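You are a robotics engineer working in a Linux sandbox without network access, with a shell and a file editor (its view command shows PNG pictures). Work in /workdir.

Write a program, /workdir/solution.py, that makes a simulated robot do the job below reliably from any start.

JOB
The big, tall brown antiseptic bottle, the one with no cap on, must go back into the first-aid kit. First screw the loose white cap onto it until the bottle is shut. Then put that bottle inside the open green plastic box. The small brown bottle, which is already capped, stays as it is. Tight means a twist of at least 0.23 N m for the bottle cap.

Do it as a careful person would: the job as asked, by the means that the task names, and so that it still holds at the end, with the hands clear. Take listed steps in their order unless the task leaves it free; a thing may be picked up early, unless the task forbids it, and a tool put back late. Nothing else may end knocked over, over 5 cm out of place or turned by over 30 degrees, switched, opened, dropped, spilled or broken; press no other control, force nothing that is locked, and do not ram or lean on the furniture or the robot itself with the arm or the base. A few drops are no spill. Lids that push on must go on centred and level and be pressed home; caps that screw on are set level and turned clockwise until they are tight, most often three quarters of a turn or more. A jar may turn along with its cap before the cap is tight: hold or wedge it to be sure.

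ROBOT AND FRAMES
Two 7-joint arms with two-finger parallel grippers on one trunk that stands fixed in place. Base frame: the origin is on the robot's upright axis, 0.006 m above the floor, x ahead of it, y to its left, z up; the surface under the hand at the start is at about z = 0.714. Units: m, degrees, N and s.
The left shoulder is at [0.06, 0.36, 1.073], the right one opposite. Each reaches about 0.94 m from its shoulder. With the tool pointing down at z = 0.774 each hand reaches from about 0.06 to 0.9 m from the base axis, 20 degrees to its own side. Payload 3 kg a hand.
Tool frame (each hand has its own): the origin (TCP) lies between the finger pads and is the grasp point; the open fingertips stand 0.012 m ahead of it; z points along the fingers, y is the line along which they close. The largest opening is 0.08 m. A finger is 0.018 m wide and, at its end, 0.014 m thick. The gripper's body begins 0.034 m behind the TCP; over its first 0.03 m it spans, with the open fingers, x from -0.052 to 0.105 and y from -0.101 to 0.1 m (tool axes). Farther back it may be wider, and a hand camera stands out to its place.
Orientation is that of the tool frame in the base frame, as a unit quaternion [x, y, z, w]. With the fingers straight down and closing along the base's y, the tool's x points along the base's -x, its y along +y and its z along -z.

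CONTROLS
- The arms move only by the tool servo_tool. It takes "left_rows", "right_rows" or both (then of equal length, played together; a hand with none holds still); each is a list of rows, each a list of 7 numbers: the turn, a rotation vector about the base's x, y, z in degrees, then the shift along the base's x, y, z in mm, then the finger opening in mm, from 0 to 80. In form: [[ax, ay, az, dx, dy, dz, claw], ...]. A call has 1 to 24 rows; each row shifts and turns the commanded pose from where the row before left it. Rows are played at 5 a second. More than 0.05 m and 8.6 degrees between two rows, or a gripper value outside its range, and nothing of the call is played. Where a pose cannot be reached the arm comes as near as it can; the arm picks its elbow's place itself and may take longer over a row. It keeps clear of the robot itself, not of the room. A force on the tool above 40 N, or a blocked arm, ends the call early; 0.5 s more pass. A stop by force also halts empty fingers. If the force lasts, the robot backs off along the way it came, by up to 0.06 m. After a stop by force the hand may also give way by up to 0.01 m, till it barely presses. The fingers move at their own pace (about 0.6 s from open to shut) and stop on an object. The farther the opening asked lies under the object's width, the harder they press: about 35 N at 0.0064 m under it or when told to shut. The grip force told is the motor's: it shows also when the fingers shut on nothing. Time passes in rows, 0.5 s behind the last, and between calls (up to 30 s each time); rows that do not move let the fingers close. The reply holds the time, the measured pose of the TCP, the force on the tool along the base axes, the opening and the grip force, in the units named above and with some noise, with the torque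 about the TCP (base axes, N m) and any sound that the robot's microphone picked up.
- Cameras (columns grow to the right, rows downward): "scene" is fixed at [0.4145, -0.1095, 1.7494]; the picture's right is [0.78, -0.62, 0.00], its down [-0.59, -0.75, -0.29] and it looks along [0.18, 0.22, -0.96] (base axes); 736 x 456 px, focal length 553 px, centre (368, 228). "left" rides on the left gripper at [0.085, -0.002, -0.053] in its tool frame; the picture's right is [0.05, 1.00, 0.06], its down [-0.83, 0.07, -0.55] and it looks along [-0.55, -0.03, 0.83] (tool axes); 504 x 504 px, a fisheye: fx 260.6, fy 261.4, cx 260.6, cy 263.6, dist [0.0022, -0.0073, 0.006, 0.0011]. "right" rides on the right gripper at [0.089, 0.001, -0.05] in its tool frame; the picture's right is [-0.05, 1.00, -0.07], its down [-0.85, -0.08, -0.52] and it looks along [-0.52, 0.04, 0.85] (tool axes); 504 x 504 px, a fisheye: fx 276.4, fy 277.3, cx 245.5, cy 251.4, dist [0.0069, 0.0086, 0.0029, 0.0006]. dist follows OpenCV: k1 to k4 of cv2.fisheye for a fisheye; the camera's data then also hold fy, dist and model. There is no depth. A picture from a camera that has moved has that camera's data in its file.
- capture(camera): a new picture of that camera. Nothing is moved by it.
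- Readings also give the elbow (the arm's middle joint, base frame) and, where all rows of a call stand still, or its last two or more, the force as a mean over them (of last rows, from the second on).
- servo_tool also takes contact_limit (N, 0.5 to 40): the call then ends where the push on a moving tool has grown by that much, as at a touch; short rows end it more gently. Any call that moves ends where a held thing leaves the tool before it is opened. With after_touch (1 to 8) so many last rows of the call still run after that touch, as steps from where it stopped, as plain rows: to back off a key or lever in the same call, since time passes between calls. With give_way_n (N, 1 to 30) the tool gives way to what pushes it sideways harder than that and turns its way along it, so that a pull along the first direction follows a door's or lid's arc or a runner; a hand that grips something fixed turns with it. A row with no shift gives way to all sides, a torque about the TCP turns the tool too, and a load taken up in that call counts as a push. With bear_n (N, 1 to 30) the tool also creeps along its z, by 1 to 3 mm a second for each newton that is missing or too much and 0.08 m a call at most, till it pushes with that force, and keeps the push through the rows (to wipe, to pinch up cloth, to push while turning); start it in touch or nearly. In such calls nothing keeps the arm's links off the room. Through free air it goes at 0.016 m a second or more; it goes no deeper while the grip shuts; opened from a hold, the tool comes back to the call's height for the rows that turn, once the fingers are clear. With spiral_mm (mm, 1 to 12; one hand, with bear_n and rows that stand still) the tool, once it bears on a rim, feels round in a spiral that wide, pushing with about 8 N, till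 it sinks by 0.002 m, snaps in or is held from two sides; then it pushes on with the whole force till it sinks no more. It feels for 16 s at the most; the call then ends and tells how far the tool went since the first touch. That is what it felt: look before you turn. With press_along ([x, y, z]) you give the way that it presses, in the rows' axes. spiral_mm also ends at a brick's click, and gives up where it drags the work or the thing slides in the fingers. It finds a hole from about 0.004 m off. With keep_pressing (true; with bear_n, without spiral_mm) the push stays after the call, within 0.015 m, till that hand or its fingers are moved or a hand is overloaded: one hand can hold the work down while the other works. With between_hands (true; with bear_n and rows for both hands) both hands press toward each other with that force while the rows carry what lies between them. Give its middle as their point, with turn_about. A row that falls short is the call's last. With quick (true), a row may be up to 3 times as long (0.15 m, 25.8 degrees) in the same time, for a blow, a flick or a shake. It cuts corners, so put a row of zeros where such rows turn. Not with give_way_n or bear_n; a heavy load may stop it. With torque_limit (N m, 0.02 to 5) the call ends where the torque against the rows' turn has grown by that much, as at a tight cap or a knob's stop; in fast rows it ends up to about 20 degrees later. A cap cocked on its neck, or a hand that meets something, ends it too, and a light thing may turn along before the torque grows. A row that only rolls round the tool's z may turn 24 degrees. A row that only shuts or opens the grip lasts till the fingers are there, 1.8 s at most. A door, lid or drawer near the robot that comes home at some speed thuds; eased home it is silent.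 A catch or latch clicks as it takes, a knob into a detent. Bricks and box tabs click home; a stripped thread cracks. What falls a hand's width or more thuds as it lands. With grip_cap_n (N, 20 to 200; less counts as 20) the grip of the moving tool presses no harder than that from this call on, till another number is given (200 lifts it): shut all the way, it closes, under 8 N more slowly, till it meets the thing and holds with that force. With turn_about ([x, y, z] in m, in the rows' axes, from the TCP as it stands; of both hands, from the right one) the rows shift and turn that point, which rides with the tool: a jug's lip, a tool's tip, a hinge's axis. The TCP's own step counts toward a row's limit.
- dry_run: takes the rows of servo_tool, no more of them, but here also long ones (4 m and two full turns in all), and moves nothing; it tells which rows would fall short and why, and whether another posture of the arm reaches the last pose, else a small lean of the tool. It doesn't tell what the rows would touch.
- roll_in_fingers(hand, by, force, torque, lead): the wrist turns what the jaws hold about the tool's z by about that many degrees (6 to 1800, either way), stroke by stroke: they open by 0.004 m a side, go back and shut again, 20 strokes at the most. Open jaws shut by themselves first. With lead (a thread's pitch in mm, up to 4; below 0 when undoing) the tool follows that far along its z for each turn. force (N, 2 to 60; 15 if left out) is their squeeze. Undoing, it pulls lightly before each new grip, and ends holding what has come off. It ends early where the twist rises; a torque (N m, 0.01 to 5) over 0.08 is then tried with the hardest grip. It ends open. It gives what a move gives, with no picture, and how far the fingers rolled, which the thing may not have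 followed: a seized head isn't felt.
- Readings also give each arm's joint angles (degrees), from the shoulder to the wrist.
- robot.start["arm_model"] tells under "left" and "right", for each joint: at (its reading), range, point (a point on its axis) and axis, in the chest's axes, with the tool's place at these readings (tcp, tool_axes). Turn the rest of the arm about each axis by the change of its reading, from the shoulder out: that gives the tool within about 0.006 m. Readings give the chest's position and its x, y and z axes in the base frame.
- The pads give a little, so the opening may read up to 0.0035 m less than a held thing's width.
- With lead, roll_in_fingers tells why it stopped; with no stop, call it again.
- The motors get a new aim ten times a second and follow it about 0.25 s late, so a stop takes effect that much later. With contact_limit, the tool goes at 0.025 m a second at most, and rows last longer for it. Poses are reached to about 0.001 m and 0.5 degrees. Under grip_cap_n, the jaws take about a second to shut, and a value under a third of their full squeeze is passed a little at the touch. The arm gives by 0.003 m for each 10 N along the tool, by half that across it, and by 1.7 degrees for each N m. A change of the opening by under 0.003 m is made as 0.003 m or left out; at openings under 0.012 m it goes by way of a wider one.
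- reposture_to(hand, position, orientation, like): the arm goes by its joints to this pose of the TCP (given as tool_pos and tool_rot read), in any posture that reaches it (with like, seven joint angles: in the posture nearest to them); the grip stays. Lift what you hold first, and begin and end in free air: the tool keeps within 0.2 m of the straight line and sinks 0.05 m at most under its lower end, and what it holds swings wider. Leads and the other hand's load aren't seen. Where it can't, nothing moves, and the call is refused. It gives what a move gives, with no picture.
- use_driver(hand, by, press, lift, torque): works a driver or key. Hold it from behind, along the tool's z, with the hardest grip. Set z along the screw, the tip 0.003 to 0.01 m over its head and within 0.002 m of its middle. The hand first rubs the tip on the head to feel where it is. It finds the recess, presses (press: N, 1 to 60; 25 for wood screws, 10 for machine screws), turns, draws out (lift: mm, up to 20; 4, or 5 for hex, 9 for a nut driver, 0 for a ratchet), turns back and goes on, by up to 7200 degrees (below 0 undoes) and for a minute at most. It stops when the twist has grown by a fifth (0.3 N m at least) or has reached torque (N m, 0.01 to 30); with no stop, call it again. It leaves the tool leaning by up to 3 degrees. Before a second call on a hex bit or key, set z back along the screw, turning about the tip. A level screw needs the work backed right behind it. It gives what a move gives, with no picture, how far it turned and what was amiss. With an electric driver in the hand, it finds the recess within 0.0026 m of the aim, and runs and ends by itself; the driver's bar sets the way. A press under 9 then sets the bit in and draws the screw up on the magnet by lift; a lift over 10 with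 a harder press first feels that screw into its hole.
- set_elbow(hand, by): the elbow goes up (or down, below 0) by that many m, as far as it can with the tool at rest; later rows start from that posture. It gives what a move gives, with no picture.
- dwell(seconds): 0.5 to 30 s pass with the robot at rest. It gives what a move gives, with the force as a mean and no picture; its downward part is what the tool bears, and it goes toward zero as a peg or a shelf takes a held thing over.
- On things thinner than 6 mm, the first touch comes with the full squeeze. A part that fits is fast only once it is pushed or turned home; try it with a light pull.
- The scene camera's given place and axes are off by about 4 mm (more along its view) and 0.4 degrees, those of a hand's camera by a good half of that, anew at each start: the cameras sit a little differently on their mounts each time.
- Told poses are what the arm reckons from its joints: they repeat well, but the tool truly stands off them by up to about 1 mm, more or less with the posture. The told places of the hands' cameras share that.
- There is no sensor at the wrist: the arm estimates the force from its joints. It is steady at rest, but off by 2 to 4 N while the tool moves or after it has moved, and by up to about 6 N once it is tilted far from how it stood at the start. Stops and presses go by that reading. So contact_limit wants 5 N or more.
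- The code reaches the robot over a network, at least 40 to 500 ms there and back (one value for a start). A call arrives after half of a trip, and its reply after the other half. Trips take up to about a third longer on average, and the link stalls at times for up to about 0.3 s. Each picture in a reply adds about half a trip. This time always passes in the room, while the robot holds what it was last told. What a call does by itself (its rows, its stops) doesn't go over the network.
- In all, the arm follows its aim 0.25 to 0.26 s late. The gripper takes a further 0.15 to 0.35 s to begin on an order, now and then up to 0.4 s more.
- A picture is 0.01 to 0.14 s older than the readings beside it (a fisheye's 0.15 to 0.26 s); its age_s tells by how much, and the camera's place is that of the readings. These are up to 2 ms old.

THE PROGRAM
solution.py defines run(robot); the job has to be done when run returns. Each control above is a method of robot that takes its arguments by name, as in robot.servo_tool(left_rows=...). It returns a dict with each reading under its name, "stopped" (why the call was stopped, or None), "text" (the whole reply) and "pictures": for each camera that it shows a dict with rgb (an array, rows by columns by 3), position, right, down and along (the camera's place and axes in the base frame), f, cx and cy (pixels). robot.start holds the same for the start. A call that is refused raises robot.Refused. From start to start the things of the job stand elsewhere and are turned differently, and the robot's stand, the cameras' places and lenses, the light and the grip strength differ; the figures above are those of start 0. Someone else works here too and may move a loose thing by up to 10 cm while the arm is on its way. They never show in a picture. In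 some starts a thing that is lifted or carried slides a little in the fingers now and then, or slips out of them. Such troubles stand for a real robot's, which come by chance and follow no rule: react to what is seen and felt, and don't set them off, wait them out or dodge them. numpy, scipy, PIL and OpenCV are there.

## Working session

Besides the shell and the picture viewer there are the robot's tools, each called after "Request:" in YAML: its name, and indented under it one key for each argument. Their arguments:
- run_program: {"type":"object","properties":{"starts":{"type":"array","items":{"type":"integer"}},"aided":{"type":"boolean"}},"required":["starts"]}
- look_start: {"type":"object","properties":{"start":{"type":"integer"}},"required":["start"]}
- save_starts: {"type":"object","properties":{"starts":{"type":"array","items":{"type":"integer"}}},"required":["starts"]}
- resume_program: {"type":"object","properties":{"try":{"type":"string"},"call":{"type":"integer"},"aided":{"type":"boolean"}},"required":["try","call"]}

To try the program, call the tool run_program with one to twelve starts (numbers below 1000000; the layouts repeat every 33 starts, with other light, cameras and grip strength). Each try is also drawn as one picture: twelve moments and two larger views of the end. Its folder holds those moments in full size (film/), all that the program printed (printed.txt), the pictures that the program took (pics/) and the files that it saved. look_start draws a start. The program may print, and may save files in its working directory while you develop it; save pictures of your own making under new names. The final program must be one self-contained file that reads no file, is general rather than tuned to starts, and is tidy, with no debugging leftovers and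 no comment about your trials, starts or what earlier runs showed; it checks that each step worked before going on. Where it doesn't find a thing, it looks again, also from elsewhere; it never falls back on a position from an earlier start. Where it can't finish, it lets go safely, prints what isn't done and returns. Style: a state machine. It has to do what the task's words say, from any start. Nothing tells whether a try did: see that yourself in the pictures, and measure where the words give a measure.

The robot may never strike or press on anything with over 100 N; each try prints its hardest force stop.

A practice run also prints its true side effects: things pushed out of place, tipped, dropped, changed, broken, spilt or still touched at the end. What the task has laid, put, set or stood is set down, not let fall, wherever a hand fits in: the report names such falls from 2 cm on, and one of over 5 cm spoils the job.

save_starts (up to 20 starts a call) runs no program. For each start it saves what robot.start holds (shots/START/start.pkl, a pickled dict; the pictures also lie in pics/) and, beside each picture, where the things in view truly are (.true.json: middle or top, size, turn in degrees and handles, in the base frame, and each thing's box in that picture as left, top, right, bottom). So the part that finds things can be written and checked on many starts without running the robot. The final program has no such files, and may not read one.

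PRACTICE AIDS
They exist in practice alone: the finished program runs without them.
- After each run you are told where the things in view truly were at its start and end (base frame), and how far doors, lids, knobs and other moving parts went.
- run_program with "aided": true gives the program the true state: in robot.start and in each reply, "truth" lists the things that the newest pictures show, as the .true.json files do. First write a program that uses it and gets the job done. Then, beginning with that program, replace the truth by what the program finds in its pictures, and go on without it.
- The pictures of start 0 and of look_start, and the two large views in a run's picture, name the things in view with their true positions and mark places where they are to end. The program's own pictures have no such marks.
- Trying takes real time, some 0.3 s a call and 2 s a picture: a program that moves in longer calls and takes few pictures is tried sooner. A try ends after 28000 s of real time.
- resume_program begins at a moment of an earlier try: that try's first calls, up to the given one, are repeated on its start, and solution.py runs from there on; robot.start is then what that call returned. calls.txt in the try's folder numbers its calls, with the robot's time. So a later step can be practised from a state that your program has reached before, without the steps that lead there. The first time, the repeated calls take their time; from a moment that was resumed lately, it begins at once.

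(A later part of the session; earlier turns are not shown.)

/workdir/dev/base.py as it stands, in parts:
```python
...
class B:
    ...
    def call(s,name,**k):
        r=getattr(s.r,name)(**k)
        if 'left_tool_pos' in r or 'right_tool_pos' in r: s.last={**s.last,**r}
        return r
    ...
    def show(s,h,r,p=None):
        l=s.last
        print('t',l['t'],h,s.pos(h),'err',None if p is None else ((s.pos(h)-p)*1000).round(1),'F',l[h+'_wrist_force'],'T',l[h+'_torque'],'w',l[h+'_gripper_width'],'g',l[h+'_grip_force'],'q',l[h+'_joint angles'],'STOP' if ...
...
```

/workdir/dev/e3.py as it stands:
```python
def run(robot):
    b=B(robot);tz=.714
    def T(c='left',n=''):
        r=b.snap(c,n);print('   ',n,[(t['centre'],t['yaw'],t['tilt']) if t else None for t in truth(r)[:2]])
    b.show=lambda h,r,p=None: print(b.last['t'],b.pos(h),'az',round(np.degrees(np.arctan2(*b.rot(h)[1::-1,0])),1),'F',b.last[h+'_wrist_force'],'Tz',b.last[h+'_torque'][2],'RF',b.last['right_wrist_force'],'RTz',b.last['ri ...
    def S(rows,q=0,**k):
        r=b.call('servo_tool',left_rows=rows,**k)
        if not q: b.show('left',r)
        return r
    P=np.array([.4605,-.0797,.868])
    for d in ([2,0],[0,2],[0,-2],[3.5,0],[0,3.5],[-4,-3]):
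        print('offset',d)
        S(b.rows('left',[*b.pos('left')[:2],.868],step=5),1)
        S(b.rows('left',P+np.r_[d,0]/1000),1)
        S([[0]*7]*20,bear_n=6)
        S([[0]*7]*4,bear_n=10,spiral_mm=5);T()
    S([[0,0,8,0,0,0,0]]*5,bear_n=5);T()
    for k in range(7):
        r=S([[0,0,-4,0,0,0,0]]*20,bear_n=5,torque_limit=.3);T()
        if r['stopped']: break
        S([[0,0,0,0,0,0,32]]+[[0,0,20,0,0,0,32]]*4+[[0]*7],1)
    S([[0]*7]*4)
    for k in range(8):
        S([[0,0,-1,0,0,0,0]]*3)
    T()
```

```bash
cd /workdir/runs/006_start0; head -19 printed.txt | cut -c1-260
```

```text
offset [2, 0]
83.9 [ 0.4627 -0.0815  0.8635] az 89.8 F [-1.0, 1.7, 5.9] Tz 0.03 RF [-0.4, -1.0, -2.5] RTz 0.48 0.0224  {}
92.0 [ 0.4617 -0.0784  0.8502] az 89.7 F [-0.3, 0.3, 0.9] Tz -0.1 RF [-0.8, -1.9, -1.4] RTz 0.37 0.0224 stopped in row 4 (left hand): it sank and bears again, or is {'the left tool went since the first touch': [-0.0008, 0.003, -0.0134]}
     [([0.461, -0.079, 0.78], 90.0, 1), ([0.462, -0.078, 0.843], -97.0, 1)]
offset [0, 2]
101.0 [ 0.4611 -0.0785  0.8503] az 89.7 F [0.0, 1.6, 5.0] Tz 0.03 RF [-1.2, -2.6, -3.8] RTz 0.28 0.0224  {}
118.2 [ 0.4611 -0.0738  0.8501] az 88.5 F [-7.1, -6.0, 10.5] Tz 0.02 RF [1.6, 6.0, -1.1] RTz 0.14 0.0224  {'the left tool went since the first touch': [0.0002, 0.0044, 0.0001]}
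     [([0.46, -0.075, 0.781], 91.0, 2), ([0.461, -0.074, 0.843], -97.0, 2)]
offset [0, -2]
127.2 [ 0.4616 -0.0807  0.8645] az 88.9 F [0.2, 0.9, 6.2] Tz 0.02 RF [-0.9, -1.8, 1.4] RTz 0.3 0.0224  {}
144.7 [ 0.4627 -0.0769  0.8505] az 89.0 F [-0.8, 1.6, 0.0] Tz -0.02 RF [-0.2, -0.6, -1.1] RTz 0.15 0.0224 stopped in row 4 (left hand): it sank and bears again, or is {'the left tool went since the first touch': [0.001, 0.004, -0.014]}
     [([0.461, -0.079, 0.781], 90.0, 3), ([0.463, -0.077, 0.844], -97.0, 3)]
offset [3.5, 0]
153.7 [ 0.4642 -0.0799  0.8643] az 89.0 F [0.2, 2.3, 6.0] Tz -0.04 RF [0.9, -2.4, -1.9] RTz 0.39 0.0224  {}
160.2 [ 0.4629 -0.0765  0.8507] az 89.0 F [0.0, 0.6, 0.5] Tz -0.03 RF [-0.7, -1.4, -1.5] RTz 0.33 0.0224 stopped in row 4 (left hand): it sank and bears again, or is {'the left tool went since the first touch': [-0.0012, 0.0036, -0.0134]}
     [([0.461, -0.079, 0.781], 90.0, 3), ([0.463, -0.076, 0.844], -98.0, 3)]
offset [0, 3.5]
169.2 [ 0.4607 -0.077   0.8642] az 88.9 F [0.8, 1.5, 6.9] Tz 0.08 RF [-0.7, -2.5, -2.9] RTz 0.13 0.0224  {}
177.0 [ 0.4631 -0.0767  0.8505] az 88.9 F [0.7, 0.4, 1.1] Tz 0.0 RF [-1.0, 0.5, -1.2] RTz 0.07 0.0224 stopped in row 4 (left hand): it sank and bears again, or is {'the left tool went since the first touch': [0.0023, 0.0004, -0.0137]}
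```

```bash
cd /workdir; python3 - <<'E'
s=open('dev/e3.py').read()
i=s.index("    P=np.array([.4605");
s=s[:i]+'''    r=b.call('servo_tool',right_rows=[[0,0,0,0,0,-1,0]]*2);b.show('left',r)
    S([[0]*7]*4,bear_n=10,spiral_mm=3);T()
    S([[0,0,7,0,0,0,0]]*5,bear_n=5);T()
    for k in range(9):
        r=S([[0,0,-3,0,0,0,0]]*20,bear_n=5,torque_limit=.3);T()
        if r['stopped']: break
        S([[0,0,0,0,0,0,32]]+[[0,0,15,0,0,0,32]]*4+[[0]*7],0)
    S([[0]*7]*4)
    for k in range(8):
        S([[0,0,-1,0,0,0,0]]*3)
    T()
    S([[0,0,1,0,0,0,0]]*1)
    S([[0,0,0,0,0,0,32]]+[[0,0,8,0,0,0,32]]*4+[[0]*7],0)
    for lim in (.3,.4,.5,.6,.7,.9,1.2):
        print(lim);S([[0,0,-.5,0,0,0,0]]*12,torque_limit=lim);S([[0,0,0,0,0,0,32]]+[[0,0,1,0,0,0,32]]*3+[[0]*7],1)
    T()
'''
open('dev/e3.py','w').write(s)
E
cat dev/base.py dev/e3.py > solution.py
```

```text
(no output)
```

Request:
resume_program:
  try: "004_start0"
  call: 47
  aided: true

```text
start 0: the program ran to its end; ended at 176 s after 40 calls; force stops 0; side effects: antiseptic big is still touched; antiseptic big/cap is still touched; picture: runs/007_start0/film.png
truly, at the start (base frame, m): antiseptic bottle middle [0.471, 0.048, 0.78], turned 180.0 degrees; first-aid box middle [0.862, 0.099, 0.751], turned -89.0 degrees; tablet strip middle [0.732, -0.057, 0.727], turned -90.0 degrees; plaster pack middle [0.722, -0.056, 0.719], turned -90.0 degrees; tube cap middle [0.843, -0.071, 0.724], turned 6.0 degrees; ointment tube middle [0.839, -0.034, 0.719], turned 6.0 degrees; antiseptic bottle middle [0.78, 0.099, 0.729], turned 1.0 degrees; crepe bandage middle [0.891, -0.024, 0.736]; bottle cap middle [0.594, 0.131, 0.724], turned -101.0 degrees; medicine spoon middle [0.832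, 0.047, 0.72], turned -88.0 degrees; vitamin strip middle [0.84, 0.086, 0.72], turned -89.0 degrees; empty foil wrapper middle [0.865, 0.068, 0.723], its own corners [[0.833, 0.075, 0.723], [0.842, 0.045, 0.723], [0.898, 0.062, 0.722], [0.889, 0.092, 0.722]], 100% lying open; bottle cap middle [0.78, 0.142, 0.729], turned 1.0 degrees; tablet strip middle [0.715, 0.216, 0.716], turned 5.0 degrees; cut tablet strip middle [0.812, 0.129, 0.719], turned -89.0 degrees; short tablet strip middle [0.8, 0.157, 0.732], turned 90.0 degrees
truly, at the end (base frame, m): antiseptic bottle middle [0.461, -0.08, 0.78], turned 92.0 degrees; first-aid box middle [0.862, 0.099, 0.751], turned -89.0 degrees; bottle cap middle [0.461, -0.08, 0.841], turned 68.0 degrees; plaster pack middle [0.722, -0.056, 0.719], turned -90.0 degrees; tablet strip middle [0.732, -0.057, 0.727], turned -90.0 degrees; antiseptic bottle middle [0.78, 0.099, 0.729], turned 1.0 degrees; tube cap middle [0.843, -0.071, 0.724], turned 6.0 degrees; ointment tube middle [0.839, -0.034, 0.719], turned 6.0 degrees; bottle cap middle [0.78, 0.142, 0.729], turned 1.0 degrees; tablet strip middle [0.715, 0.216, 0.716], turned 5.0 degrees; medicine spoon middle [0.832, 0.047, 0.72], turned -88.0 degrees; cut tablet strip middle [0.812, 0.129, 0.719], turned -89.0 degrees; vitamin strip middle [0.84, 0.086, 0.72], turned -89.0 degrees; short tablet strip middle [0.8, 0.157, 0.732], turned 90.0 degrees; crepe bandage middle [0.891, -0.024, 0.736]; empty foil wrapper middle [0.865, 0.068, 0.723], its own corners [[0.833, 0.075, 0.723], [0.842, 0.045, 0.723], [0.898, 0.062, 0.722], [0.889, 0.092, 0.722]], 100% lying open
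, 0)]
105.3 [ 0.4609 -0.08    0.8437] az 124.8 F [0.8, 1.7, 0.1] Tz -0.27 RF [-0.4, -1.3, -1.4] RTz 0.58 0.0228  {}
109.0 [ 0.4609 -0.0802  0.8434] az 100.9 F [0.6, 0.8, -0.1] Tz -0.06 RF [-0.1, -1.2, -1.0] RTz 0.51 0.0228 stopped in row 9 (left hand): the torque grew by the amount  {}
     [([0.461, -0.08, 0.78], 92.0, 0), ([0.461, -0.08, 0.841], 128.0, 0)]
111.7 [ 0.461  -0.0803  0.8434] az 100.7 F [0.8, 1.0, 0.0] Tz -0.05 RF [-0.4, -1.4, -0.9] RTz 0.52 0.0228  {}
113.3 [ 0.461  -0.0804  0.8434] az 97.5 F [0.2, 0.5, 0.2] Tz -0.05 RF [-0.1, -1.3, -1.0] RTz 0.5 0.0228  {}
114.8 [ 0.461  -0.0804  0.8434] az 94.9 F [0.0, 1.3, -0.3] Tz -0.05 RF [-0.1, -1.6, -1.1] RTz 0.48 0.0228  {}
116.6 [ 0.461  -0.0804  0.8433] az 91.8 F [-0.1, 0.3, -0.7] Tz -0.05 RF [-0.1, -1.6, -0.9] RTz 0.5 0.0228  {}
118.2 [ 0.4609 -0.0804  0.8433] az 88.5 F [0.0, -0.2, 0.2] Tz 0.04 RF [-0.1, -1.4, -1.0] RTz 0.5 0.0228  {}
119.8 [ 0.4609 -0.0804  0.8433] az 85.9 F [0.4, 0.5, 0.2] Tz -0.01 RF [0.0, -1.5, -1.0] RTz 0.49 0.0228  {}
121.4 [ 0.4608 -0.0804  0.8432] az 82.8 F [0.0, 2.0, 1.3] Tz -0.02 RF [-0.1, -1.3, -1.0] RTz 0.5 0.0228  {}
123.1 [ 0.4608 -0.0804  0.8432] az 79.9 F [-0.4, 1.5, -1.4] Tz -0.01 RF [-0.1, -1.4, -1.1] RTz 0.48 0.0228  {}
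124.7 [ 0.4608 -0.0804  0.8432] az 76.9 F [0.3, 0.9, 0.3] Tz -0.04 RF [-0.2, -1.4, -1.0] RTz 0.49 0.0228  {}
     [([0.461, -0.08, 0.78], 92.0, 0), ([0.461, -0.08, 0.841], 104.0, 0)]
126.8 [ 0.4608 -0.0803  0.8432] az 77.7 F [0.4, 0.9, 0.3] Tz -0.07 RF [-0.1, -1.4, -1.0] RTz 0.51 0.0228  {}
130.1 [ 0.4609 -0.0799  0.8433] az 109.9 F [0.5, 0.3, 0.1] Tz -0.18 RF [-0.3, -1.4, -1.1] RTz 0.52 0.0232  {}
0.3
133.5 [ 0.461  -0.0798  0.8433] az 104.0 F [0.0, 0.4, 0.4] Tz -0.12 RF [-0.3, -1.3, -1.2] RTz 0.5 0.0232  {}
0.4
139.8 [ 0.4608 -0.0796  0.8429] az 100.9 F [0.4, 1.6, 1.5] Tz -0.06 RF [-0.7, -1.9, -0.3] RTz 0.38 0.023  {}
0.5
146.3 [ 0.4611 -0.0805  0.8439] az 97.9 F [1.2, 0.9, 3.3] Tz 0.08 RF [-1.3, -2.2, -1.4] RTz 0.24 0.023  {}
0.6
153.0 [ 0.461  -0.0802  0.8431] az 94.6 F [0.0, 0.4, -0.6] Tz 0.0 RF [-1.1, -2.0, -1.4] RTz 0.22 0.0232  {}
0.7
159.3 [ 0.4609 -0.0801  0.843 ] az 91.6 F [0.4, 0.4, -0.4] Tz -0.01 RF [-1.3, -1.9, -1.5] RTz 0.26 0.0232  {}
0.9
165.4 [ 0.4613 -0.0803  0.8428] az 88.9 F [-0.2, 1.8, -0.2] Tz 0.17 RF [-1.0, -1.3, -1.9] RTz 0.21 0.0228  {}
1.2
172.2 [ 0.4606 -0.0802  0.843 ] az 85.9 F [-0.1, 0.6, -0.4] Tz -0.07 RF [-0.7, 0.0, -0.3] RTz 0.38 0.0228  {}
     [([0.461, -0.08, 0.78], 92.0, 1), ([0.461, -0.08, 0.841], 68.0, 1)]
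```

```bash
cd /workdir/runs/007_start0; head -28 printed.txt | cut -c1-200
```

```text
77.7 [ 0.4603 -0.0786  0.8683] az 89.8 F [0.2, 1.8, 0.0] Tz -0.03 RF [-1.1, -1.5, 4.4] RTz 0.49 0.0224  {"right joints allow a turn about the tool's z of": [280.0, -160.0]}
81.8 [ 0.4607 -0.0799  0.8497] az 89.8 F [0.1, 1.4, 0.7] Tz 0.04 RF [-0.8, -0.6, -2.0] RTz 0.22 0.0224 stopped in row 4 (left hand): it sank and bears again, or is {'the left tool went since the first
     [([0.461, -0.079, 0.78], 91.0, 0), ([0.461, -0.079, 0.843], -96.0, 0)]
84.6 [ 0.4606 -0.0807  0.8494] az 123.5 F [0.3, 2.4, 5.3] Tz -0.69 RF [-0.5, -0.4, -1.4] RTz 0.78 0.0224  {}
     [([0.46, -0.079, 0.78], 93.0, 0), ([0.46, -0.079, 0.843], -89.0, 0)]
90.8 [ 0.4601 -0.0808  0.8489] az 64.8 F [-2.1, 1.6, 3.9] Tz -0.07 RF [0.9, -0.7, -1.8] RTz 0.59 0.0224  {}
     [([0.461, -0.079, 0.78], 92.0, 0), ([0.461, -0.079, 0.842], -148.0, 0)]
95.4 [ 0.4606 -0.0798  0.8467] az 124.8 F [1.2, 0.4, 0.0] Tz -0.06 RF [-0.2, -1.2, -1.2] RTz 0.58 0.0232  {}
100.8 [ 0.4607 -0.0803  0.8462] az 64.7 F [-0.9, 4.0, 4.1] Tz -0.08 RF [1.4, -2.2, -1.3] RTz 0.53 0.0232  {}
     [([0.461, -0.08, 0.78], 92.0, 0), ([0.461, -0.08, 0.842], 152.0, 0)]
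105.3 [ 0.4609 -0.08    0.8437] az 124.8 F [0.8, 1.7, 0.1] Tz -0.27 RF [-0.4, -1.3, -1.4] RTz 0.58 0.0228  {}
109.0 [ 0.4609 -0.0802  0.8434] az 100.9 F [0.6, 0.8, -0.1] Tz -0.06 RF [-0.1, -1.2, -1.0] RTz 0.51 0.0228 stopped in row 9 (left hand): the torque grew by the amount  {}
     [([0.461, -0.08, 0.78], 92.0, 0), ([0.461, -0.08, 0.841], 128.0, 0)]
111.7 [ 0.461  -0.0803  0.8434] az 100.7 F [0.8, 1.0, 0.0] Tz -0.05 RF [-0.4, -1.4, -0.9] RTz 0.52 0.0228  {}
113.3 [ 0.461  -0.0804  0.8434] az 97.5 F [0.2, 0.5, 0.2] Tz -0.05 RF [-0.1, -1.3, -1.0] RTz 0.5 0.0228  {}
114.8 [ 0.461  -0.0804  0.8434] az 94.9 F [0.0, 1.3, -0.3] Tz -0.05 RF [-0.1, -1.6, -1.1] RTz 0.48 0.0228  {}
116.6 [ 0.461  -0.0804  0.8433] az 91.8 F [-0.1, 0.3, -0.7] Tz -0.05 RF [-0.1, -1.6, -0.9] RTz 0.5 0.0228  {}
118.2 [ 0.4609 -0.0804  0.8433] az 88.5 F [0.0, -0.2, 0.2] Tz 0.04 RF [-0.1, -1.4, -1.0] RTz 0.5 0.0228  {}
119.8 [ 0.4609 -0.0804  0.8433] az 85.9 F [0.4, 0.5, 0.2] Tz -0.01 RF [0.0, -1.5, -1.0] RTz 0.49 0.0228  {}
121.4 [ 0.4608 -0.0804  0.8432] az 82.8 F [0.0, 2.0, 1.3] Tz -0.02 RF [-0.1, -1.3, -1.0] RTz 0.5 0.0228  {}
123.1 [ 0.4608 -0.0804  0.8432] az 79.9 F [-0.4, 1.5, -1.4] Tz -0.01 RF [-0.1, -1.4, -1.1] RTz 0.48 0.0228  {}
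124.7 [ 0.4608 -0.0804  0.8432] az 76.9 F [0.3, 0.9, 0.3] Tz -0.04 RF [-0.2, -1.4, -1.0] RTz 0.49 0.0228  {}
     [([0.461, -0.08, 0.78], 92.0, 0), ([0.461, -0.08, 0.841], 104.0, 0)]
126.8 [ 0.4608 -0.0803  0.8432] az 77.7 F [0.4, 0.9, 0.3] Tz -0.07 RF [-0.1, -1.4, -1.0] RTz 0.51 0.0228  {}
130.1 [ 0.4609 -0.0799  0.8433] az 109.9 F [0.5, 0.3, 0.1] Tz -0.18 RF [-0.3, -1.4, -1.1] RTz 0.52 0.0232  {}
0.3
133.5 [ 0.461  -0.0798  0.8433] az 104.0 F [0.0, 0.4, 0.4] Tz -0.12 RF [-0.3, -1.3, -1.2] RTz 0.5 0.0232  {}
0.4
```

```bash
cd /workdir; tail -2 runs/007_start0/calls.txt; python3 - <<'E'
s=open('dev/e3.py').read()
i=s.index("    r=b.call('servo_tool',right_rows");
s=s[:i]+'''    def back(a): S([[0,0,0,0,0,0,32]]+[[0,0,a/4,0,0,0,32]]*4+[[0]*7],0)
    back(40)
    S([[0,0,-3,0,0,-.025,0]]*20);back(60)
    S([[0,0,-3,0,0,-.025,0]]*20);T();back(60)
    for k in range(20):
        S([[0,0,-1,0,0,0,0]]*3+[[0]*7]*3)
        if k%4==3: T()
    back(60)
    for k in range(6):
        r=S([[0,0,-1,0,0,0,0]]*6+[[0]*7]*3)
    print(r['text'])
    T()
'''
open('dev/e3.py','w').write(s)
E
cat dev/base.py dev/e3.py > solution.py
```

```text
86 175.3 s servo_tool
87 175.8 s capture
```

Request:
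resume_program:
  try: "007_start0"
  call: 87
  aided: true

```text
start 0: the program ran to its end; ended at 267 s after 39 calls; force stops 0; side effects: antiseptic big is still touched; antiseptic big/cap is still touched; picture: runs/008_start0/film.png
truly, at the start (base frame, m): antiseptic bottle middle [0.471, 0.048, 0.78], turned 180.0 degrees; first-aid box middle [0.862, 0.099, 0.751], turned -89.0 degrees; tablet strip middle [0.732, -0.057, 0.727], turned -90.0 degrees; plaster pack middle [0.722, -0.056, 0.719], turned -90.0 degrees; tube cap middle [0.843, -0.071, 0.724], turned 6.0 degrees; ointment tube middle [0.839, -0.034, 0.719], turned 6.0 degrees; antiseptic bottle middle [0.78, 0.099, 0.729], turned 1.0 degrees; crepe bandage middle [0.891, -0.024, 0.736]; bottle cap middle [0.594, 0.131, 0.724], turned -101.0 degrees; medicine spoon middle [0.832, 0.047, 0.72], turned -88.0 degrees; vitamin strip middle [0.84, 0.086, 0.72], turned -89.0 degrees; empty foil wrapper middle [0.865, 0.068, 0.723], its own corners [[0.833, 0.075, 0.723], [0.842, 0.045, 0.723], [0.898, 0.062, 0.722], [0.889, 0.092, 0.722]], 100% lying open; bottle cap middle [0.78, 0.142, 0.729], turned 1.0 degrees; tablet strip middle [0.715, 0.216, 0.716], turned 5.0 degrees; cut tablet strip middle [0.812, 0.129, 0.719], turned -89.0 degrees; short tablet strip middle [0.8, 0.157, 0.732], turned 90.0 degrees
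truly, at the end (base frame, m): antiseptic bottle middle [0.461, -0.08, 0.78], turned 91.0 degrees; first-aid box middle [0.862, 0.099, 0.751], turned -89.0 degrees; bottle cap middle [0.46, -0.08, 0.841], turned 73.0 degrees; plaster pack middle [0.722, -0.056, 0.719], turned -90.0 degrees; tablet strip middle [0.732, -0.057, 0.727], turned -90.0 degrees; antiseptic bottle middle [0.78, 0.099, 0.729], turned 1.0 degrees; tube cap middle [0.843, -0.071, 0.724], turned 6.0 degrees; ointment tube middle [0.839, -0.034, 0.719], turned 6.0 degrees; bottle cap middle [0.78, 0.142, 0.729], turned 1.0 degrees; tablet strip middle [0.715, 0.216, 0.716], turned 5.0 degrees; medicine spoon middle [0.832, 0.047, 0.72], turned -88.0 degrees; cut tablet strip middle [0.812, 0.129, 0.719], turned -89.0 degrees; vitamin strip middle [0.84, 0.086, 0.72], turned -89.0 degrees; short tablet strip middle [0.8, 0.157, 0.732], turned 90.0 degrees; empty foil wrapper middle [0.865, 0.068, 0.723], its own corners [[0.833, 0.075, 0.723], [0.842, 0.045, 0.723], [0.898, 0.062, 0.722], [0.889, 0.092, 0.722]], 100% lying open; crepe bandage middle [0.891, -0.024, 0.736]
-0.0802  0.8428] az 83.9 F [0.7, 0.5, 1.3] Tz -0.09 RF [-0.7, -1.0, -2.5] RTz 0.26 0.0226  {}
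235.4 [ 0.4602 -0.0802  0.8428] az 80.6 F [0.4, 0.4, 0.5] Tz -0.15 RF [-0.7, -1.0, -2.5] RTz 0.28 0.0226  {}
     [([0.461, -0.08, 0.78], 91.0, 1), ([0.46, -0.08, 0.841], 60.0, 1)]
238.5 [ 0.4603 -0.0804  0.8428] az 78.0 F [0.3, 1.5, 0.1] Tz -0.07 RF [0.5, -1.2, -2.9] RTz 0.23 0.0226  {}
240.7 [ 0.4603 -0.0802  0.8428] az 74.7 F [-1.8, 0.8, 0.1] Tz -0.06 RF [0.8, -1.3, -2.8] RTz 0.24 0.0226  {}
243.1 [ 0.4606 -0.0806  0.843 ] az 71.7 F [-0.9, 0.3, -0.4] Tz -0.04 RF [-0.1, -1.8, -2.2] RTz 0.34 0.0226  {}
245.4 [ 0.4609 -0.0807  0.843 ] az 68.6 F [-2.4, 1.8, 1.4] Tz -0.1 RF [1.6, -1.5, -1.8] RTz 0.25 0.0226  {}
     [([0.461, -0.08, 0.78], 91.0, 1), ([0.461, -0.08, 0.841], 48.0, 1)]
249.3 [ 0.4611 -0.0802  0.8434] az 128.7 F [-1.0, -0.3, 0.7] Tz -0.18 RF [0.6, -0.5, -2.1] RTz 0.32 0.0226  {}
252.1 [ 0.4608 -0.0803  0.8433] az 122.8 F [1.1, 1.0, 0.2] Tz -0.2 RF [-0.8, -0.9, -2.1] RTz 0.26 0.0226  {}
255.0 [ 0.4608 -0.0803  0.8432] az 116.9 F [-0.1, 0.4, -0.8] Tz -0.05 RF [-0.8, -0.8, -2.1] RTz 0.27 0.0226  {}
257.8 [ 0.4607 -0.0804  0.8431] az 110.7 F [0.7, 0.4, -0.5] Tz -0.14 RF [-1.0, -1.0, -2.1] RTz 0.28 0.0224  {}
260.6 [ 0.4607 -0.0804  0.8431] az 104.7 F [-0.6, 0.4, 0.4] Tz -0.16 RF [-0.8, -1.0, -2.1] RTz 0.28 0.0224  {}
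263.4 [ 0.4607 -0.0804  0.843 ] az 98.9 F [-0.5, 1.8, 1.0] Tz -0.05 RF [-0.8, -1.0, -2.1] RTz 0.28 0.0224  {}
266.2 [ 0.4607 -0.0804  0.843 ] az 92.9 F [0.1, 0.4, -0.6] Tz -0.07 RF [-0.6, -1.0, -2.0] RTz 0.24 0.0224  {}
t: 266.2
left_tool_pos: [0.4607, -0.0804, 0.843]
left_tool_rot: [0.689, 0.725, 0.0, -0.007]
left_wrist_force: [0.1, 0.4, -0.6]
left_mean force: [0.05, 0.46, -0.62]
left_torque: [-0.15, -0.04, -0.07]
left_gripper_width: 0.0224
left_grip_force: 34.9
left_joint angles: [17.7, 31.8, 30.4, 115.9, -24.9, 39.4, -22.9]
left_elbow: [0.2639, 0.251, 1.3039]
right_tool_pos: [0.4612, -0.0924, 0.7914]
right_tool_rot: [0.614, -0.61, -0.353, -0.354]
right_wrist_force: [-0.6, -1.0, -2.0]
right_mean force: [-0.54, -1.02, -2.0]
right_torque: [0.24, -0.04, 0.24]
right_gripper_width: 0.0292
right_grip_force: 35.5
right_joint angles: [136.1, -54.4, -118.5, 138.8, 71.4, 15.1, -159.0]
right_elbow: [0.312, -0.5021, 1.2252]
left joints allow a turn about the tool's z of: [210.0, -70.0]
chest position: [0.0, -0.0, 1.073]
chest axes: [[1.0, 0.0, 0.0], [0.0, 1.0, 0.0], [0.0, 0.0, 1.0]]
     [([0.461, -0.08, 0.78], 91.0, 1), ([0.46, -0.08, 0.841], 73.0, 1)]
```

```bash
cd /workdir/runs/; d=$(ls -d * | tail -1); head -14 $d/printed.txt | cut -c1-170
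```

```text
179.3 [ 0.4609 -0.08    0.8434] az 128.6 F [-1.3, 1.3, 0.6] Tz -0.16 RF [1.1, -1.1, -0.7] RTz 0.16 0.0228  {}
184.3 [ 0.4604 -0.08    0.8429] az 68.4 F [0.2, 1.3, 1.0] Tz 0.01 RF [-0.5, -0.3, -1.6] RTz 0.12 0.0226  {}
187.3 [ 0.4607 -0.0804  0.8433] az 128.7 F [-0.9, 0.1, 0.6] Tz -0.04 RF [0.8, -0.1, -1.3] RTz 0.28 0.0226  {}
192.4 [ 0.4604 -0.0805  0.8428] az 68.6 F [-2.2, 2.1, 0.7] Tz -0.13 RF [0.9, -0.9, -2.0] RTz 0.13 0.0226  {}
     [([0.462, -0.08, 0.78], 91.0, 1), ([0.461, -0.08, 0.841], 49.0, 1)]
196.7 [ 0.4607 -0.0803  0.8434] az 128.6 F [-1.3, 0.7, 0.4] Tz -0.05 RF [1.0, -1.2, -2.5] RTz 0.29 0.0226  {}
199.0 [ 0.4605 -0.0802  0.8433] az 126.0 F [-0.8, 1.6, 0.1] Tz 0.0 RF [0.0, -1.2, -2.4] RTz 0.28 0.0226  {}
201.2 [ 0.4604 -0.0802  0.8432] az 122.9 F [-0.1, 0.9, 0.3] Tz -0.1 RF [-0.4, -1.0, -2.4] RTz 0.28 0.0226  {}
203.4 [ 0.4603 -0.0802  0.8432] az 119.9 F [0.5, 0.4, 1.6] Tz -0.09 RF [-0.7, -1.1, -2.4] RTz 0.29 0.0226  {}
205.7 [ 0.4603 -0.0802  0.8432] az 116.9 F [0.4, 1.0, 0.6] Tz -0.18 RF [-0.8, -1.1, -2.5] RTz 0.28 0.0226  {}
     [([0.461, -0.08, 0.78], 91.0, 1), ([0.46, -0.08, 0.841], 97.0, 1)]
208.7 [ 0.4603 -0.0802  0.8431] az 114.0 F [0.5, 0.9, 0.9] Tz -0.11 RF [-0.8, -0.9, -2.4] RTz 0.27 0.0226  {}
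211.2 [ 0.4603 -0.0801  0.8431] az 110.6 F [1.0, -0.3, 0.9] Tz -0.09 RF [-0.7, -0.9, -2.5] RTz 0.27 0.0226  {}
213.4 [ 0.4603 -0.0802  0.8431] az 107.7 F [0.3, 0.4, 0.3] Tz -0.11 RF [-0.9, -0.9, -2.5] RTz 0.26 0.0226  {}
```

```bash
cd /workdir; python3 - <<'E'
s=open('dev/e3.py').read()
i=s.index("    def back(a)");
s=s[:i]+'''    def back(a):
        S([[0,0,0,0,0,0,32]]);S([[0,0,a/4,0,0,0,32]]*4,1);S([[0]*7])
    back(40)
    S([[0,0,-3,0,0,-.025,0]]*20);back(60)
    S([[0,0,-3,0,0,-.025,0]]*20);T();back(60)
    for k in range(12):
        S([[0,0,-1,0,0,0,0]]*5+[[0]*7]*3)
        if k%4==3: T()
    back(60)
    for k in range(10):
        r=S([[0,0,-1,0,0,0,0]]*6+[[0]*7]*3)
        if k%3==0: T()
'''
open('dev/e3.py','w').write(s)
E
cat dev/base.py dev/e3.py > solution.py
```

```text
(no output)
```

Request:
resume_program:
  try: "007_start0"
  call: 87
  aided: true

```text
start 0: the program ran to its end; ended at 275 s after 44 calls; force stops 0; side effects: antiseptic big is still touched; antiseptic big/cap is still touched; picture: runs/009_start0/film.png
truly, at the start (base frame, m): antiseptic bottle middle [0.471, 0.048, 0.78], turned 180.0 degrees; first-aid box middle [0.862, 0.099, 0.751], turned -89.0 degrees; tablet strip middle [0.732, -0.057, 0.727], turned -90.0 degrees; plaster pack middle [0.722, -0.056, 0.719], turned -90.0 degrees; tube cap middle [0.843, -0.071, 0.724], turned 6.0 degrees; ointment tube middle [0.839, -0.034, 0.719], turned 6.0 degrees; antiseptic bottle middle [0.78, 0.099, 0.729], turned 1.0 degrees; crepe bandage middle [0.891, -0.024, 0.736]; bottle cap middle [0.594, 0.131, 0.724], turned -101.0 degrees; medicine spoon middle [0.832, 0.047, 0.72], turned -88.0 degrees; vitamin strip middle [0.84, 0.086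, 0.72], turned -89.0 degrees; empty foil wrapper middle [0.865, 0.068, 0.723], its own corners [[0.833, 0.075, 0.723], [0.842, 0.045, 0.723], [0.898, 0.062, 0.722], [0.889, 0.092, 0.722]], 100% lying open; bottle cap middle [0.78, 0.142, 0.729], turned 1.0 degrees; tablet strip middle [0.715, 0.216, 0.716], turned 5.0 degrees; cut tablet strip middle [0.812, 0.129, 0.719], turned -89.0 degrees; short tablet strip middle [0.8, 0.157, 0.732], turned 90.0 degrees
truly, at the end (base frame, m): antiseptic bottle middle [0.461, -0.08, 0.781], turned 91.0 degrees; first-aid box middle [0.862, 0.099, 0.751], turned -89.0 degrees; bottle cap middle [0.461, -0.08, 0.841], turned 48.0 degrees; plaster pack middle [0.722, -0.056, 0.719], turned -90.0 degrees; tablet strip middle [0.732, -0.057, 0.727], turned -90.0 degrees; antiseptic bottle middle [0.78, 0.099, 0.729], turned 1.0 degrees; tube cap middle [0.843, -0.071, 0.724], turned 6.0 degrees; ointment tube middle [0.839, -0.034, 0.719], turned 6.0 degrees; bottle cap middle [0.78, 0.142, 0.729], turned 1.0 degrees; tablet strip middle [0.715, 0.216, 0.716], turned 5.0 degrees; medicine spoon middle [0.832, 0.047, 0.72], turned -88.0 degrees; cut tablet strip middle [0.812, 0.129, 0.719], turned -89.0 degrees; vitamin strip middle [0.84, 0.086, 0.72], turned -89.0 degrees; short tablet strip middle [0.8, 0.157, 0.732], turned 90.0 degrees; crepe bandage middle [0.891, -0.024, 0.736]; empty foil wrapper middle [0.865, 0.068, 0.723], its own corners [[0.833, 0.075, 0.723], [0.842, 0.045, 0.723], [0.898, 0.062, 0.722], [0.889, 0.092, 0.722]], 100% lying open
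-0.0801  0.8431] az 98.8 F [0.8, 0.6, 0.9] Tz -0.07 RF [-2.9, -0.6, -2.8] RTz 0.1 0.0226  {}
222.5 [ 0.4604 -0.0801  0.8431] az 93.9 F [1.0, 0.3, 0.5] Tz -0.08 RF [-3.0, -0.6, -2.8] RTz 0.1 0.0226  {}
225.0 [ 0.4603 -0.0802  0.843 ] az 88.7 F [1.0, 0.4, -0.1] Tz -0.1 RF [-2.8, -0.8, -2.8] RTz 0.1 0.0226  {}
     [([0.461, -0.08, 0.78], 91.0, 1), ([0.461, -0.08, 0.841], 69.0, 1)]
228.6 [ 0.4603 -0.0802  0.843 ] az 83.8 F [-0.2, 0.8, 0.2] Tz -0.1 RF [-2.9, -0.6, -2.8] RTz 0.09 0.0226  {}
231.3 [ 0.4603 -0.0802  0.8429] az 78.8 F [0.1, 0.6, 0.4] Tz -0.09 RF [-3.0, -0.8, -2.8] RTz 0.12 0.0226  {}
234.0 [ 0.4607 -0.0805  0.843 ] az 73.7 F [-1.8, 2.8, 0.6] Tz -0.15 RF [-1.1, -1.2, -2.5] RTz 0.1 0.0226  {}
236.7 [ 0.4602 -0.0802  0.8429] az 68.6 F [0.4, 0.7, 0.8] Tz -0.21 RF [-2.4, -0.2, -2.4] RTz 0.17 0.0226  {}
     [([0.461, -0.08, 0.78], 91.0, 1), ([0.46, -0.08, 0.841], 49.0, 1)]
238.8 [ 0.4624 -0.0804  0.8431] az 68.8 F [3.9, -1.4, -2.9] Tz -0.12 RF [-6.1, 1.3, -1.6] RTz 0.28 0.0318  {}
242.2 [ 0.4607 -0.08    0.8434] az 128.6 F [-0.7, -0.4, -0.2] Tz -0.15 RF [-1.1, -0.3, -0.8] RTz 0.14 0.0226  {}
245.1 [ 0.4605 -0.0805  0.8435] az 122.8 F [0.1, 1.7, 0.1] Tz -0.14 RF [-1.9, -0.9, -0.6] RTz 0.11 0.0226  {}
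     [([0.461, -0.08, 0.78], 91.0, 1), ([0.46, -0.08, 0.842], 103.0, 1)]
248.8 [ 0.4604 -0.0802  0.8434] az 116.8 F [0.2, 2.2, 0.6] Tz -0.17 RF [-2.2, -0.9, -0.6] RTz 0.11 0.0226  {}
251.6 [ 0.4604 -0.0801  0.8433] az 110.7 F [0.3, 0.6, 0.9] Tz -0.19 RF [-2.3, -0.6, -0.6] RTz 0.11 0.0226  {}
254.6 [ 0.4603 -0.0802  0.8432] az 105.0 F [0.4, 0.6, 0.4] Tz -0.14 RF [-2.4, -0.6, -0.6] RTz 0.09 0.0226  {}
     [([0.461, -0.08, 0.78], 91.0, 1), ([0.46, -0.08, 0.841], 85.0, 1)]
258.2 [ 0.4604 -0.0802  0.8432] az 98.9 F [0.1, 0.6, 0.1] Tz -0.14 RF [-2.3, -0.6, -0.6] RTz 0.11 0.0226  {}
261.1 [ 0.4604 -0.0803  0.8431] az 92.9 F [0.0, 0.7, -0.5] Tz -0.22 RF [-2.1, -0.7, -0.6] RTz 0.13 0.0226  {}
264.0 [ 0.4603 -0.0803  0.843 ] az 86.7 F [0.3, 1.7, 0.2] Tz -0.13 RF [-2.3, -0.6, -0.6] RTz 0.13 0.0226  {}
     [([0.461, -0.08, 0.78], 91.0, 1), ([0.46, -0.08, 0.841], 67.0, 1)]
267.8 [ 0.4603 -0.0802  0.843 ] az 80.7 F [-0.2, 0.7, -0.8] Tz -0.11 RF [-2.4, -0.6, -0.5] RTz 0.13 0.0226  {}
270.6 [ 0.4608 -0.0805  0.8428] az 75.0 F [-1.8, 2.3, 1.5] Tz -0.12 RF [-0.3, -1.5, -0.8] RTz 0.2 0.0226  {}
273.5 [ 0.4607 -0.0804  0.8428] az 68.6 F [-2.2, 1.3, 0.7] Tz -0.1 RF [0.8, -0.6, -1.2] RTz 0.24 0.0226  {}
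     [([0.461, -0.08, 0.781], 91.0, 1), ([0.461, -0.08, 0.841], 48.0, 1)]
```

```bash
cd /workdir/runs/009_start0; head -12 printed.txt | cut -c1-200; python3 - <<'E'
import cv2,glob,numpy as np
f=sorted(glob.glob('pics/*left.png'));g=sorted(glob.glob('../007_start0/pics/*left.png'))
print(f,g[-7:])
ims=[cv2.imread(x)[270:470,150:370] for x in [g[-7],g[-4],g[-1],f[-1]]]
cv2.imwrite('/workdir/dev/m1.png',cv2.resize(cv2.convertScaleAbs(np.hstack(ims),alpha=1.8),None,fx=1.8,fy=1.8,interpolation=cv2.INTER_CUBIC))
E
```

```text
178.0 [ 0.4629 -0.0797  0.8431] az 88.6 F [3.6, 0.0, -1.8] Tz 0.01 RF [-3.7, -0.6, 0.2] RTz 0.26 0.0312  {}
181.4 [ 0.4608 -0.0802  0.8434] az 128.7 F [-1.1, 2.3, 0.1] Tz -0.17 RF [0.4, -1.5, -1.5] RTz 0.1 0.0228  {}
186.5 [ 0.4604 -0.0803  0.8429] az 68.6 F [0.1, 0.6, -0.1] Tz 0.0 RF [-0.7, -1.9, -0.6] RTz 0.14 0.0226  {}
188.5 [ 0.4622 -0.0803  0.8431] az 68.9 F [4.5, -1.5, -2.3] Tz 0.02 RF [-4.2, -0.6, 0.8] RTz 0.47 0.0312  {}
191.8 [ 0.4607 -0.08    0.8433] az 128.6 F [-0.4, -0.3, 0.7] Tz -0.03 RF [0.2, -0.5, -1.4] RTz 0.18 0.0226  {}
196.9 [ 0.4605 -0.0804  0.8432] az 68.6 F [-2.4, 2.0, 0.1] Tz -0.13 RF [0.7, -1.7, -1.4] RTz 0.2 0.0226  {}
     [([0.461, -0.08, 0.781], 91.0, 1), ([0.461, -0.08, 0.841], 49.0, 1)]
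199.3 [ 0.4625 -0.0807  0.8431] az 68.6 F [2.7, -0.2, -1.3] Tz -0.13 RF [-2.7, 1.0, -0.7] RTz 0.46 0.0322  {}
202.9 [ 0.4606 -0.0801  0.8434] az 128.7 F [-0.4, 0.9, 1.3] Tz -0.18 RF [0.7, -1.5, -2.1] RTz 0.4 0.0226  {}
205.5 [ 0.4605 -0.08    0.8434] az 123.8 F [0.2, 0.0, 0.1] Tz -0.16 RF [-0.2, -0.6, -2.2] RTz 0.31 0.0226  {}
208.2 [ 0.4605 -0.0801  0.8434] az 118.9 F [0.3, 1.8, 0.6] Tz -0.18 RF [-0.7, -1.0, -2.4] RTz 0.18 0.0226  {}
211.0 [ 0.4605 -0.08    0.8433] az 113.7 F [-0.6, 0.1, 0.0] Tz -0.04 RF [-2.2, -0.4, -2.6] RTz 0.1 0.0226  {}
['pics/114_left.png', 'pics/125_left.png', 'pics/134_left.png', 'pics/140_left.png', 'pics/146_left.png', 'pics/152_left.png', 'pics/156_left.png', 'pics/161_left.png', 'pics/166_left.png'] ['../007_start0/pics/065_left.png', '../007_start0/pics/067_left.png', '../007_start0/pics/070_left.png', '../007_start0/pics/074_left.png', '../007_start0/pics/078_left.png', '../007_start0/pics/090_left.png', '../007_start0/pics/112_left.png']
```

View /workdir/dev/m1.png

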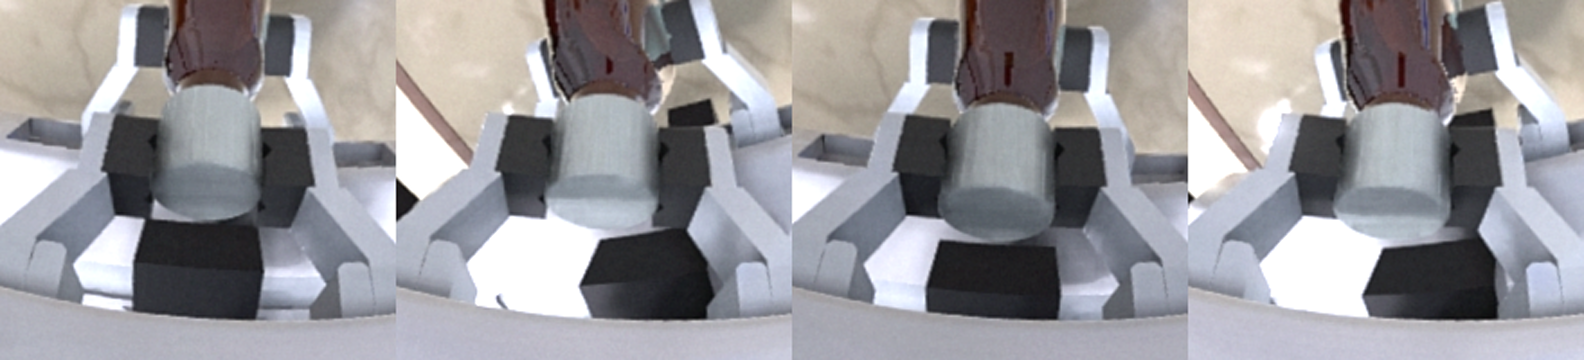

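```bash
cd /workdir; sed -n '48,52p' runs/007_start0/calls.txt; python3 - <<'E'
s=open('dev/e3.py').read()
i=s.index("    def back(a)");
s=s[:i]+'''    def back(a,g=20):
        S([[0,0,0,0,0,0,32]]);S([[0,0,a/4,0,0,0,32]]*4,1);S([[0]*7],1,grip_cap_n=g)
    S([[0,0,-3,0,0,-.025,0]]*8)
    for k in range(5):
        back(60);S([[0,0,-5,0,0,-.04,0]]*12)
    T()
    for j in range(2):
      back(60,200)
      for k in range(10):
        S([[0,0,-1,0,0,0,0]]*6+[[0]*7]*2)
        if k%3==0: T()
    back(30);T()
'''
open('dev/e3.py','w').write(s)
E
cat dev/base.py dev/e3.py > solution.py
```

```text
48 77.7 s servo_tool
49 81.8 s servo_tool
50 82.3 s capture
51 84.6 s servo_tool
52 85.1 s capture
```

Request:
resume_program:
  try: "007_start0"
  call: 50
  aided: true

```text
start 0: the program ran to its end; ended at 206 s after 60 calls; force stops 0; side effects: antiseptic big is still touched; antiseptic big/cap is still touched; picture: runs/010_start0/film.png
truly, at the start (base frame, m): antiseptic bottle middle [0.471, 0.048, 0.78], turned 180.0 degrees; first-aid box middle [0.862, 0.099, 0.751], turned -89.0 degrees; tablet strip middle [0.732, -0.057, 0.727], turned -90.0 degrees; plaster pack middle [0.722, -0.056, 0.719], turned -90.0 degrees; tube cap middle [0.843, -0.071, 0.724], turned 6.0 degrees; ointment tube middle [0.839, -0.034, 0.719], turned 6.0 degrees; antiseptic bottle middle [0.78, 0.099, 0.729], turned 1.0 degrees; crepe bandage middle [0.891, -0.024, 0.736]; bottle cap middle [0.594, 0.131, 0.724], turned -101.0 degrees; medicine spoon middle [0.832, 0.047, 0.72], turned -88.0 degrees; vitamin strip middle [0.84, 0.086, 0.72], turned -89.0 degrees; empty foil wrapper middle [0.865, 0.068, 0.723], its own corners [[0.833, 0.075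, 0.723], [0.842, 0.045, 0.723], [0.898, 0.062, 0.722], [0.889, 0.092, 0.722]], 100% lying open; bottle cap middle [0.78, 0.142, 0.729], turned 1.0 degrees; tablet strip middle [0.715, 0.216, 0.716], turned 5.0 degrees; cut tablet strip middle [0.812, 0.129, 0.719], turned -89.0 degrees; short tablet strip middle [0.8, 0.157, 0.732], turned 90.0 degrees
truly, at the end (base frame, m): antiseptic bottle middle [0.461, -0.08, 0.78], turned 88.0 degrees; first-aid box middle [0.862, 0.099, 0.751], turned -89.0 degrees; bottle cap middle [0.461, -0.079, 0.839], turned -98.0 degrees; plaster pack middle [0.722, -0.056, 0.719], turned -90.0 degrees; tablet strip middle [0.732, -0.057, 0.727], turned -90.0 degrees; antiseptic bottle middle [0.78, 0.099, 0.729], turned 1.0 degrees; tube cap middle [0.843, -0.071, 0.724], turned 6.0 degrees; ointment tube middle [0.839, -0.034, 0.719], turned 6.0 degrees; bottle cap middle [0.78, 0.142, 0.729], turned 1.0 degrees; tablet strip middle [0.715, 0.216, 0.716], turned 5.0 degrees; medicine spoon middle [0.832, 0.047, 0.72], turned -88.0 degrees; cut tablet strip middle [0.812, 0.129, 0.719], turned -89.0 degrees; vitamin strip middle [0.84, 0.086, 0.72], turned -89.0 degrees; short tablet strip middle [0.8, 0.157, 0.732], turned 90.0 degrees; empty foil wrapper middle [0.865, 0.068, 0.723], its own corners [[0.833, 0.075, 0.723], [0.842, 0.045, 0.723], [0.898, 0.062, 0.722], [0.889, 0.092, 0.722]], 100% lying open; crepe bandage middle [0.891, -0.024, 0.736]
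[ 0.4608 -0.0797  0.8491] az 96.6 F [1.8, -1.6, -0.1] Tz 0.4 RF [-3.1, 0.3, -0.9] RTz -0.29 0.0224  {}
152.3 [ 0.4611 -0.08    0.8488] az 90.6 F [1.1, -0.7, 0.4] Tz 0.35 RF [-1.7, -1.0, -1.9] RTz -0.22 0.0224  {}
154.9 [ 0.4607 -0.0796  0.8491] az 84.5 F [1.6, -1.1, -0.4] Tz 0.38 RF [-2.8, -0.3, -0.3] RTz -0.11 0.0222  {}
     [([0.461, -0.079, 0.78], 90.0, 0), ([0.461, -0.079, 0.839], -98.0, 0)]
158.3 [ 0.4611 -0.0798  0.8491] az 78.9 F [-0.4, 0.3, -0.1] Tz 0.54 RF [-1.6, -1.1, -0.3] RTz -0.3 0.0222  {}
161.0 [ 0.4611 -0.0797  0.8489] az 72.8 F [-0.4, 0.8, 0.4] Tz 0.59 RF [-1.6, -1.7, -1.4] RTz -0.22 0.0224  {}
163.7 [ 0.4611 -0.0798  0.8493] az 66.6 F [-0.6, 1.3, 0.8] Tz 0.54 RF [-2.1, -2.1, -0.3] RTz -0.38 0.0224  {}
     [([0.461, -0.08, 0.78], 88.0, 0), ([0.461, -0.08, 0.839], -100.0, 0)]
166.0 [ 0.4612 -0.0799  0.8494] az 66.1 F [-0.7, 0.9, 0.4] Tz -0.1 RF [-1.4, -1.1, -1.6] RTz 0.09 0.0324  {}
171.9 [ 0.4608 -0.0799  0.8492] az 120.9 F [3.0, 2.2, -0.4] Tz 0.29 RF [-4.0, -3.4, -2.1] RTz -0.31 0.0224  {}
     [([0.461, -0.08, 0.78], 88.0, 0), ([0.461, -0.08, 0.839], -100.0, 0)]
175.4 [ 0.4606 -0.0798  0.8491] az 114.5 F [2.0, 2.5, -0.3] Tz 0.31 RF [-3.5, -4.6, -2.5] RTz -0.24 0.0224  {}
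178.0 [ 0.4609 -0.0795  0.8494] az 108.7 F [0.6, 0.7, -0.1] Tz 0.42 RF [-2.1, -3.0, -0.9] RTz -0.25 0.0224  {}
180.6 [ 0.461  -0.0801  0.8492] az 103.1 F [1.5, 2.5, 1.0] Tz 0.59 RF [-2.6, -3.6, -1.6] RTz -0.41 0.0224  {}
     [([0.461, -0.08, 0.78], 87.0, 0), ([0.461, -0.08, 0.839], -101.0, 0)]
184.1 [ 0.4611 -0.08    0.8492] az 96.6 F [0.6, 1.8, 0.9] Tz 0.44 RF [-1.9, -2.9, -1.2] RTz -0.31 0.0224  {}
186.7 [ 0.4612 -0.08    0.8492] az 90.8 F [0.0, 0.1, -0.1] Tz 0.39 RF [-1.0, -2.3, -1.3] RTz -0.25 0.0224  {}
189.4 [ 0.4611 -0.08    0.8492] az 84.5 F [0.6, 1.0, 0.3] Tz 0.53 RF [-0.9, -2.5, -1.2] RTz -0.28 0.0224  {}
     [([0.461, -0.08, 0.78], 87.0, 0), ([0.461, -0.08, 0.839], -100.0, 0)]
192.9 [ 0.4613 -0.08    0.8492] az 79.0 F [0.4, 0.7, -0.3] Tz 0.57 RF [-0.8, -1.5, -1.2] RTz -0.26 0.0222  {}
195.6 [ 0.4612 -0.0799  0.8492] az 72.8 F [-0.8, 0.3, -0.1] Tz 0.47 RF [-0.6, -2.1, -1.2] RTz -0.23 0.0224  {}
198.3 [ 0.4612 -0.0799  0.8492] az 66.6 F [0.1, 0.6, 0.0] Tz 0.48 RF [-0.7, -2.2, -1.3] RTz -0.31 0.0224  {}
     [([0.461, -0.08, 0.78], 87.0, 0), ([0.461, -0.08, 0.839], -100.0, 0)]
200.9 [ 0.461  -0.0801  0.8494] az 66.0 F [-0.5, 0.7, -0.1] Tz -0.1 RF [-1.8, -1.9, -1.5] RTz 0.08 0.0324  {}
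     [([0.461, -0.08, 0.78], 88.0, 0), ([0.461, -0.079, 0.839], -98.0, 0)]
```

```bash
cd /workdir/runs/; d=$(ls -d * | tail -1); head -15 $d/printed.txt | cut -c1-170
```

```text
85.2 [ 0.4603 -0.0798  0.8496] az 65.9 F [0.3, 1.1, 0.6] Tz 0.05 RF [-1.0, -0.4, -2.5] RTz 0.24 0.0224  {}
86.6 [ 0.4604 -0.0798  0.8496] az 66.0 F [0.4, 1.0, 0.7] Tz 0.05 RF [-0.9, -0.5, -2.6] RTz 0.23 0.0324  {}
93.9 [ 0.4606 -0.0796  0.8491] az 66.0 F [0.9, 1.7, 0.1] Tz 0.12 RF [-0.6, -0.8, -2.7] RTz 0.23 0.0226  {}
95.5 [ 0.4606 -0.0797  0.8492] az 65.6 F [1.2, 1.6, 0.0] Tz 0.08 RF [-0.7, -0.6, -2.7] RTz 0.22 0.0316  {}
102.7 [ 0.4606 -0.0795  0.8492] az 65.8 F [0.9, 1.6, 0.7] Tz -0.09 RF [0.8, 0.4, -2.4] RTz 0.15 0.0224  {}
104.4 [ 0.4605 -0.0794  0.8493] az 65.8 F [1.1, 1.2, 0.1] Tz -0.11 RF [0.4, 0.7, -2.9] RTz 0.33 0.0324  {}
111.5 [ 0.4604 -0.0795  0.8492] az 65.9 F [-0.9, 0.1, -0.4] Tz -0.02 RF [0.5, 0.7, -1.1] RTz 0.38 0.0226  {}
112.9 [ 0.4608 -0.0798  0.8497] az 65.9 F [-0.4, 0.3, 0.0] Tz -0.02 RF [0.0, 0.1, -2.2] RTz 0.31 0.0326  {}
120.0 [ 0.4608 -0.0799  0.8492] az 65.9 F [-1.3, 0.2, 0.5] Tz -0.19 RF [0.6, -1.8, -0.6] RTz 0.15 0.0226  {}
121.5 [ 0.4609 -0.0799  0.8494] az 65.9 F [-0.7, 0.4, 0.7] Tz -0.24 RF [-0.7, -1.3, -1.3] RTz 0.22 0.0328  {}
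128.7 [ 0.4604 -0.0797  0.8491] az 65.7 F [-0.2, 1.7, 0.4] Tz -0.14 RF [0.0, -0.7, -1.7] RTz 0.29 0.0224  {}
     [([0.461, -0.079, 0.78], 91.0, 0), ([0.461, -0.079, 0.839], -59.0, 0)]
131.1 [ 0.4607 -0.0796  0.8502] az 65.7 F [0.2, 2.6, -0.5] Tz -0.18 RF [-0.4, -1.1, -1.6] RTz 0.22 0.0324  {}
137.2 [ 0.4613 -0.08    0.8492] az 119.7 F [0.2, 1.1, -0.9] Tz -0.01 RF [-0.4, -1.0, -1.7] RTz 0.2 0.0224  {}
     [([0.461, -0.079, 0.78], 91.0, 0), ([0.461, -0.079, 0.839], -65.0, 0)]
```

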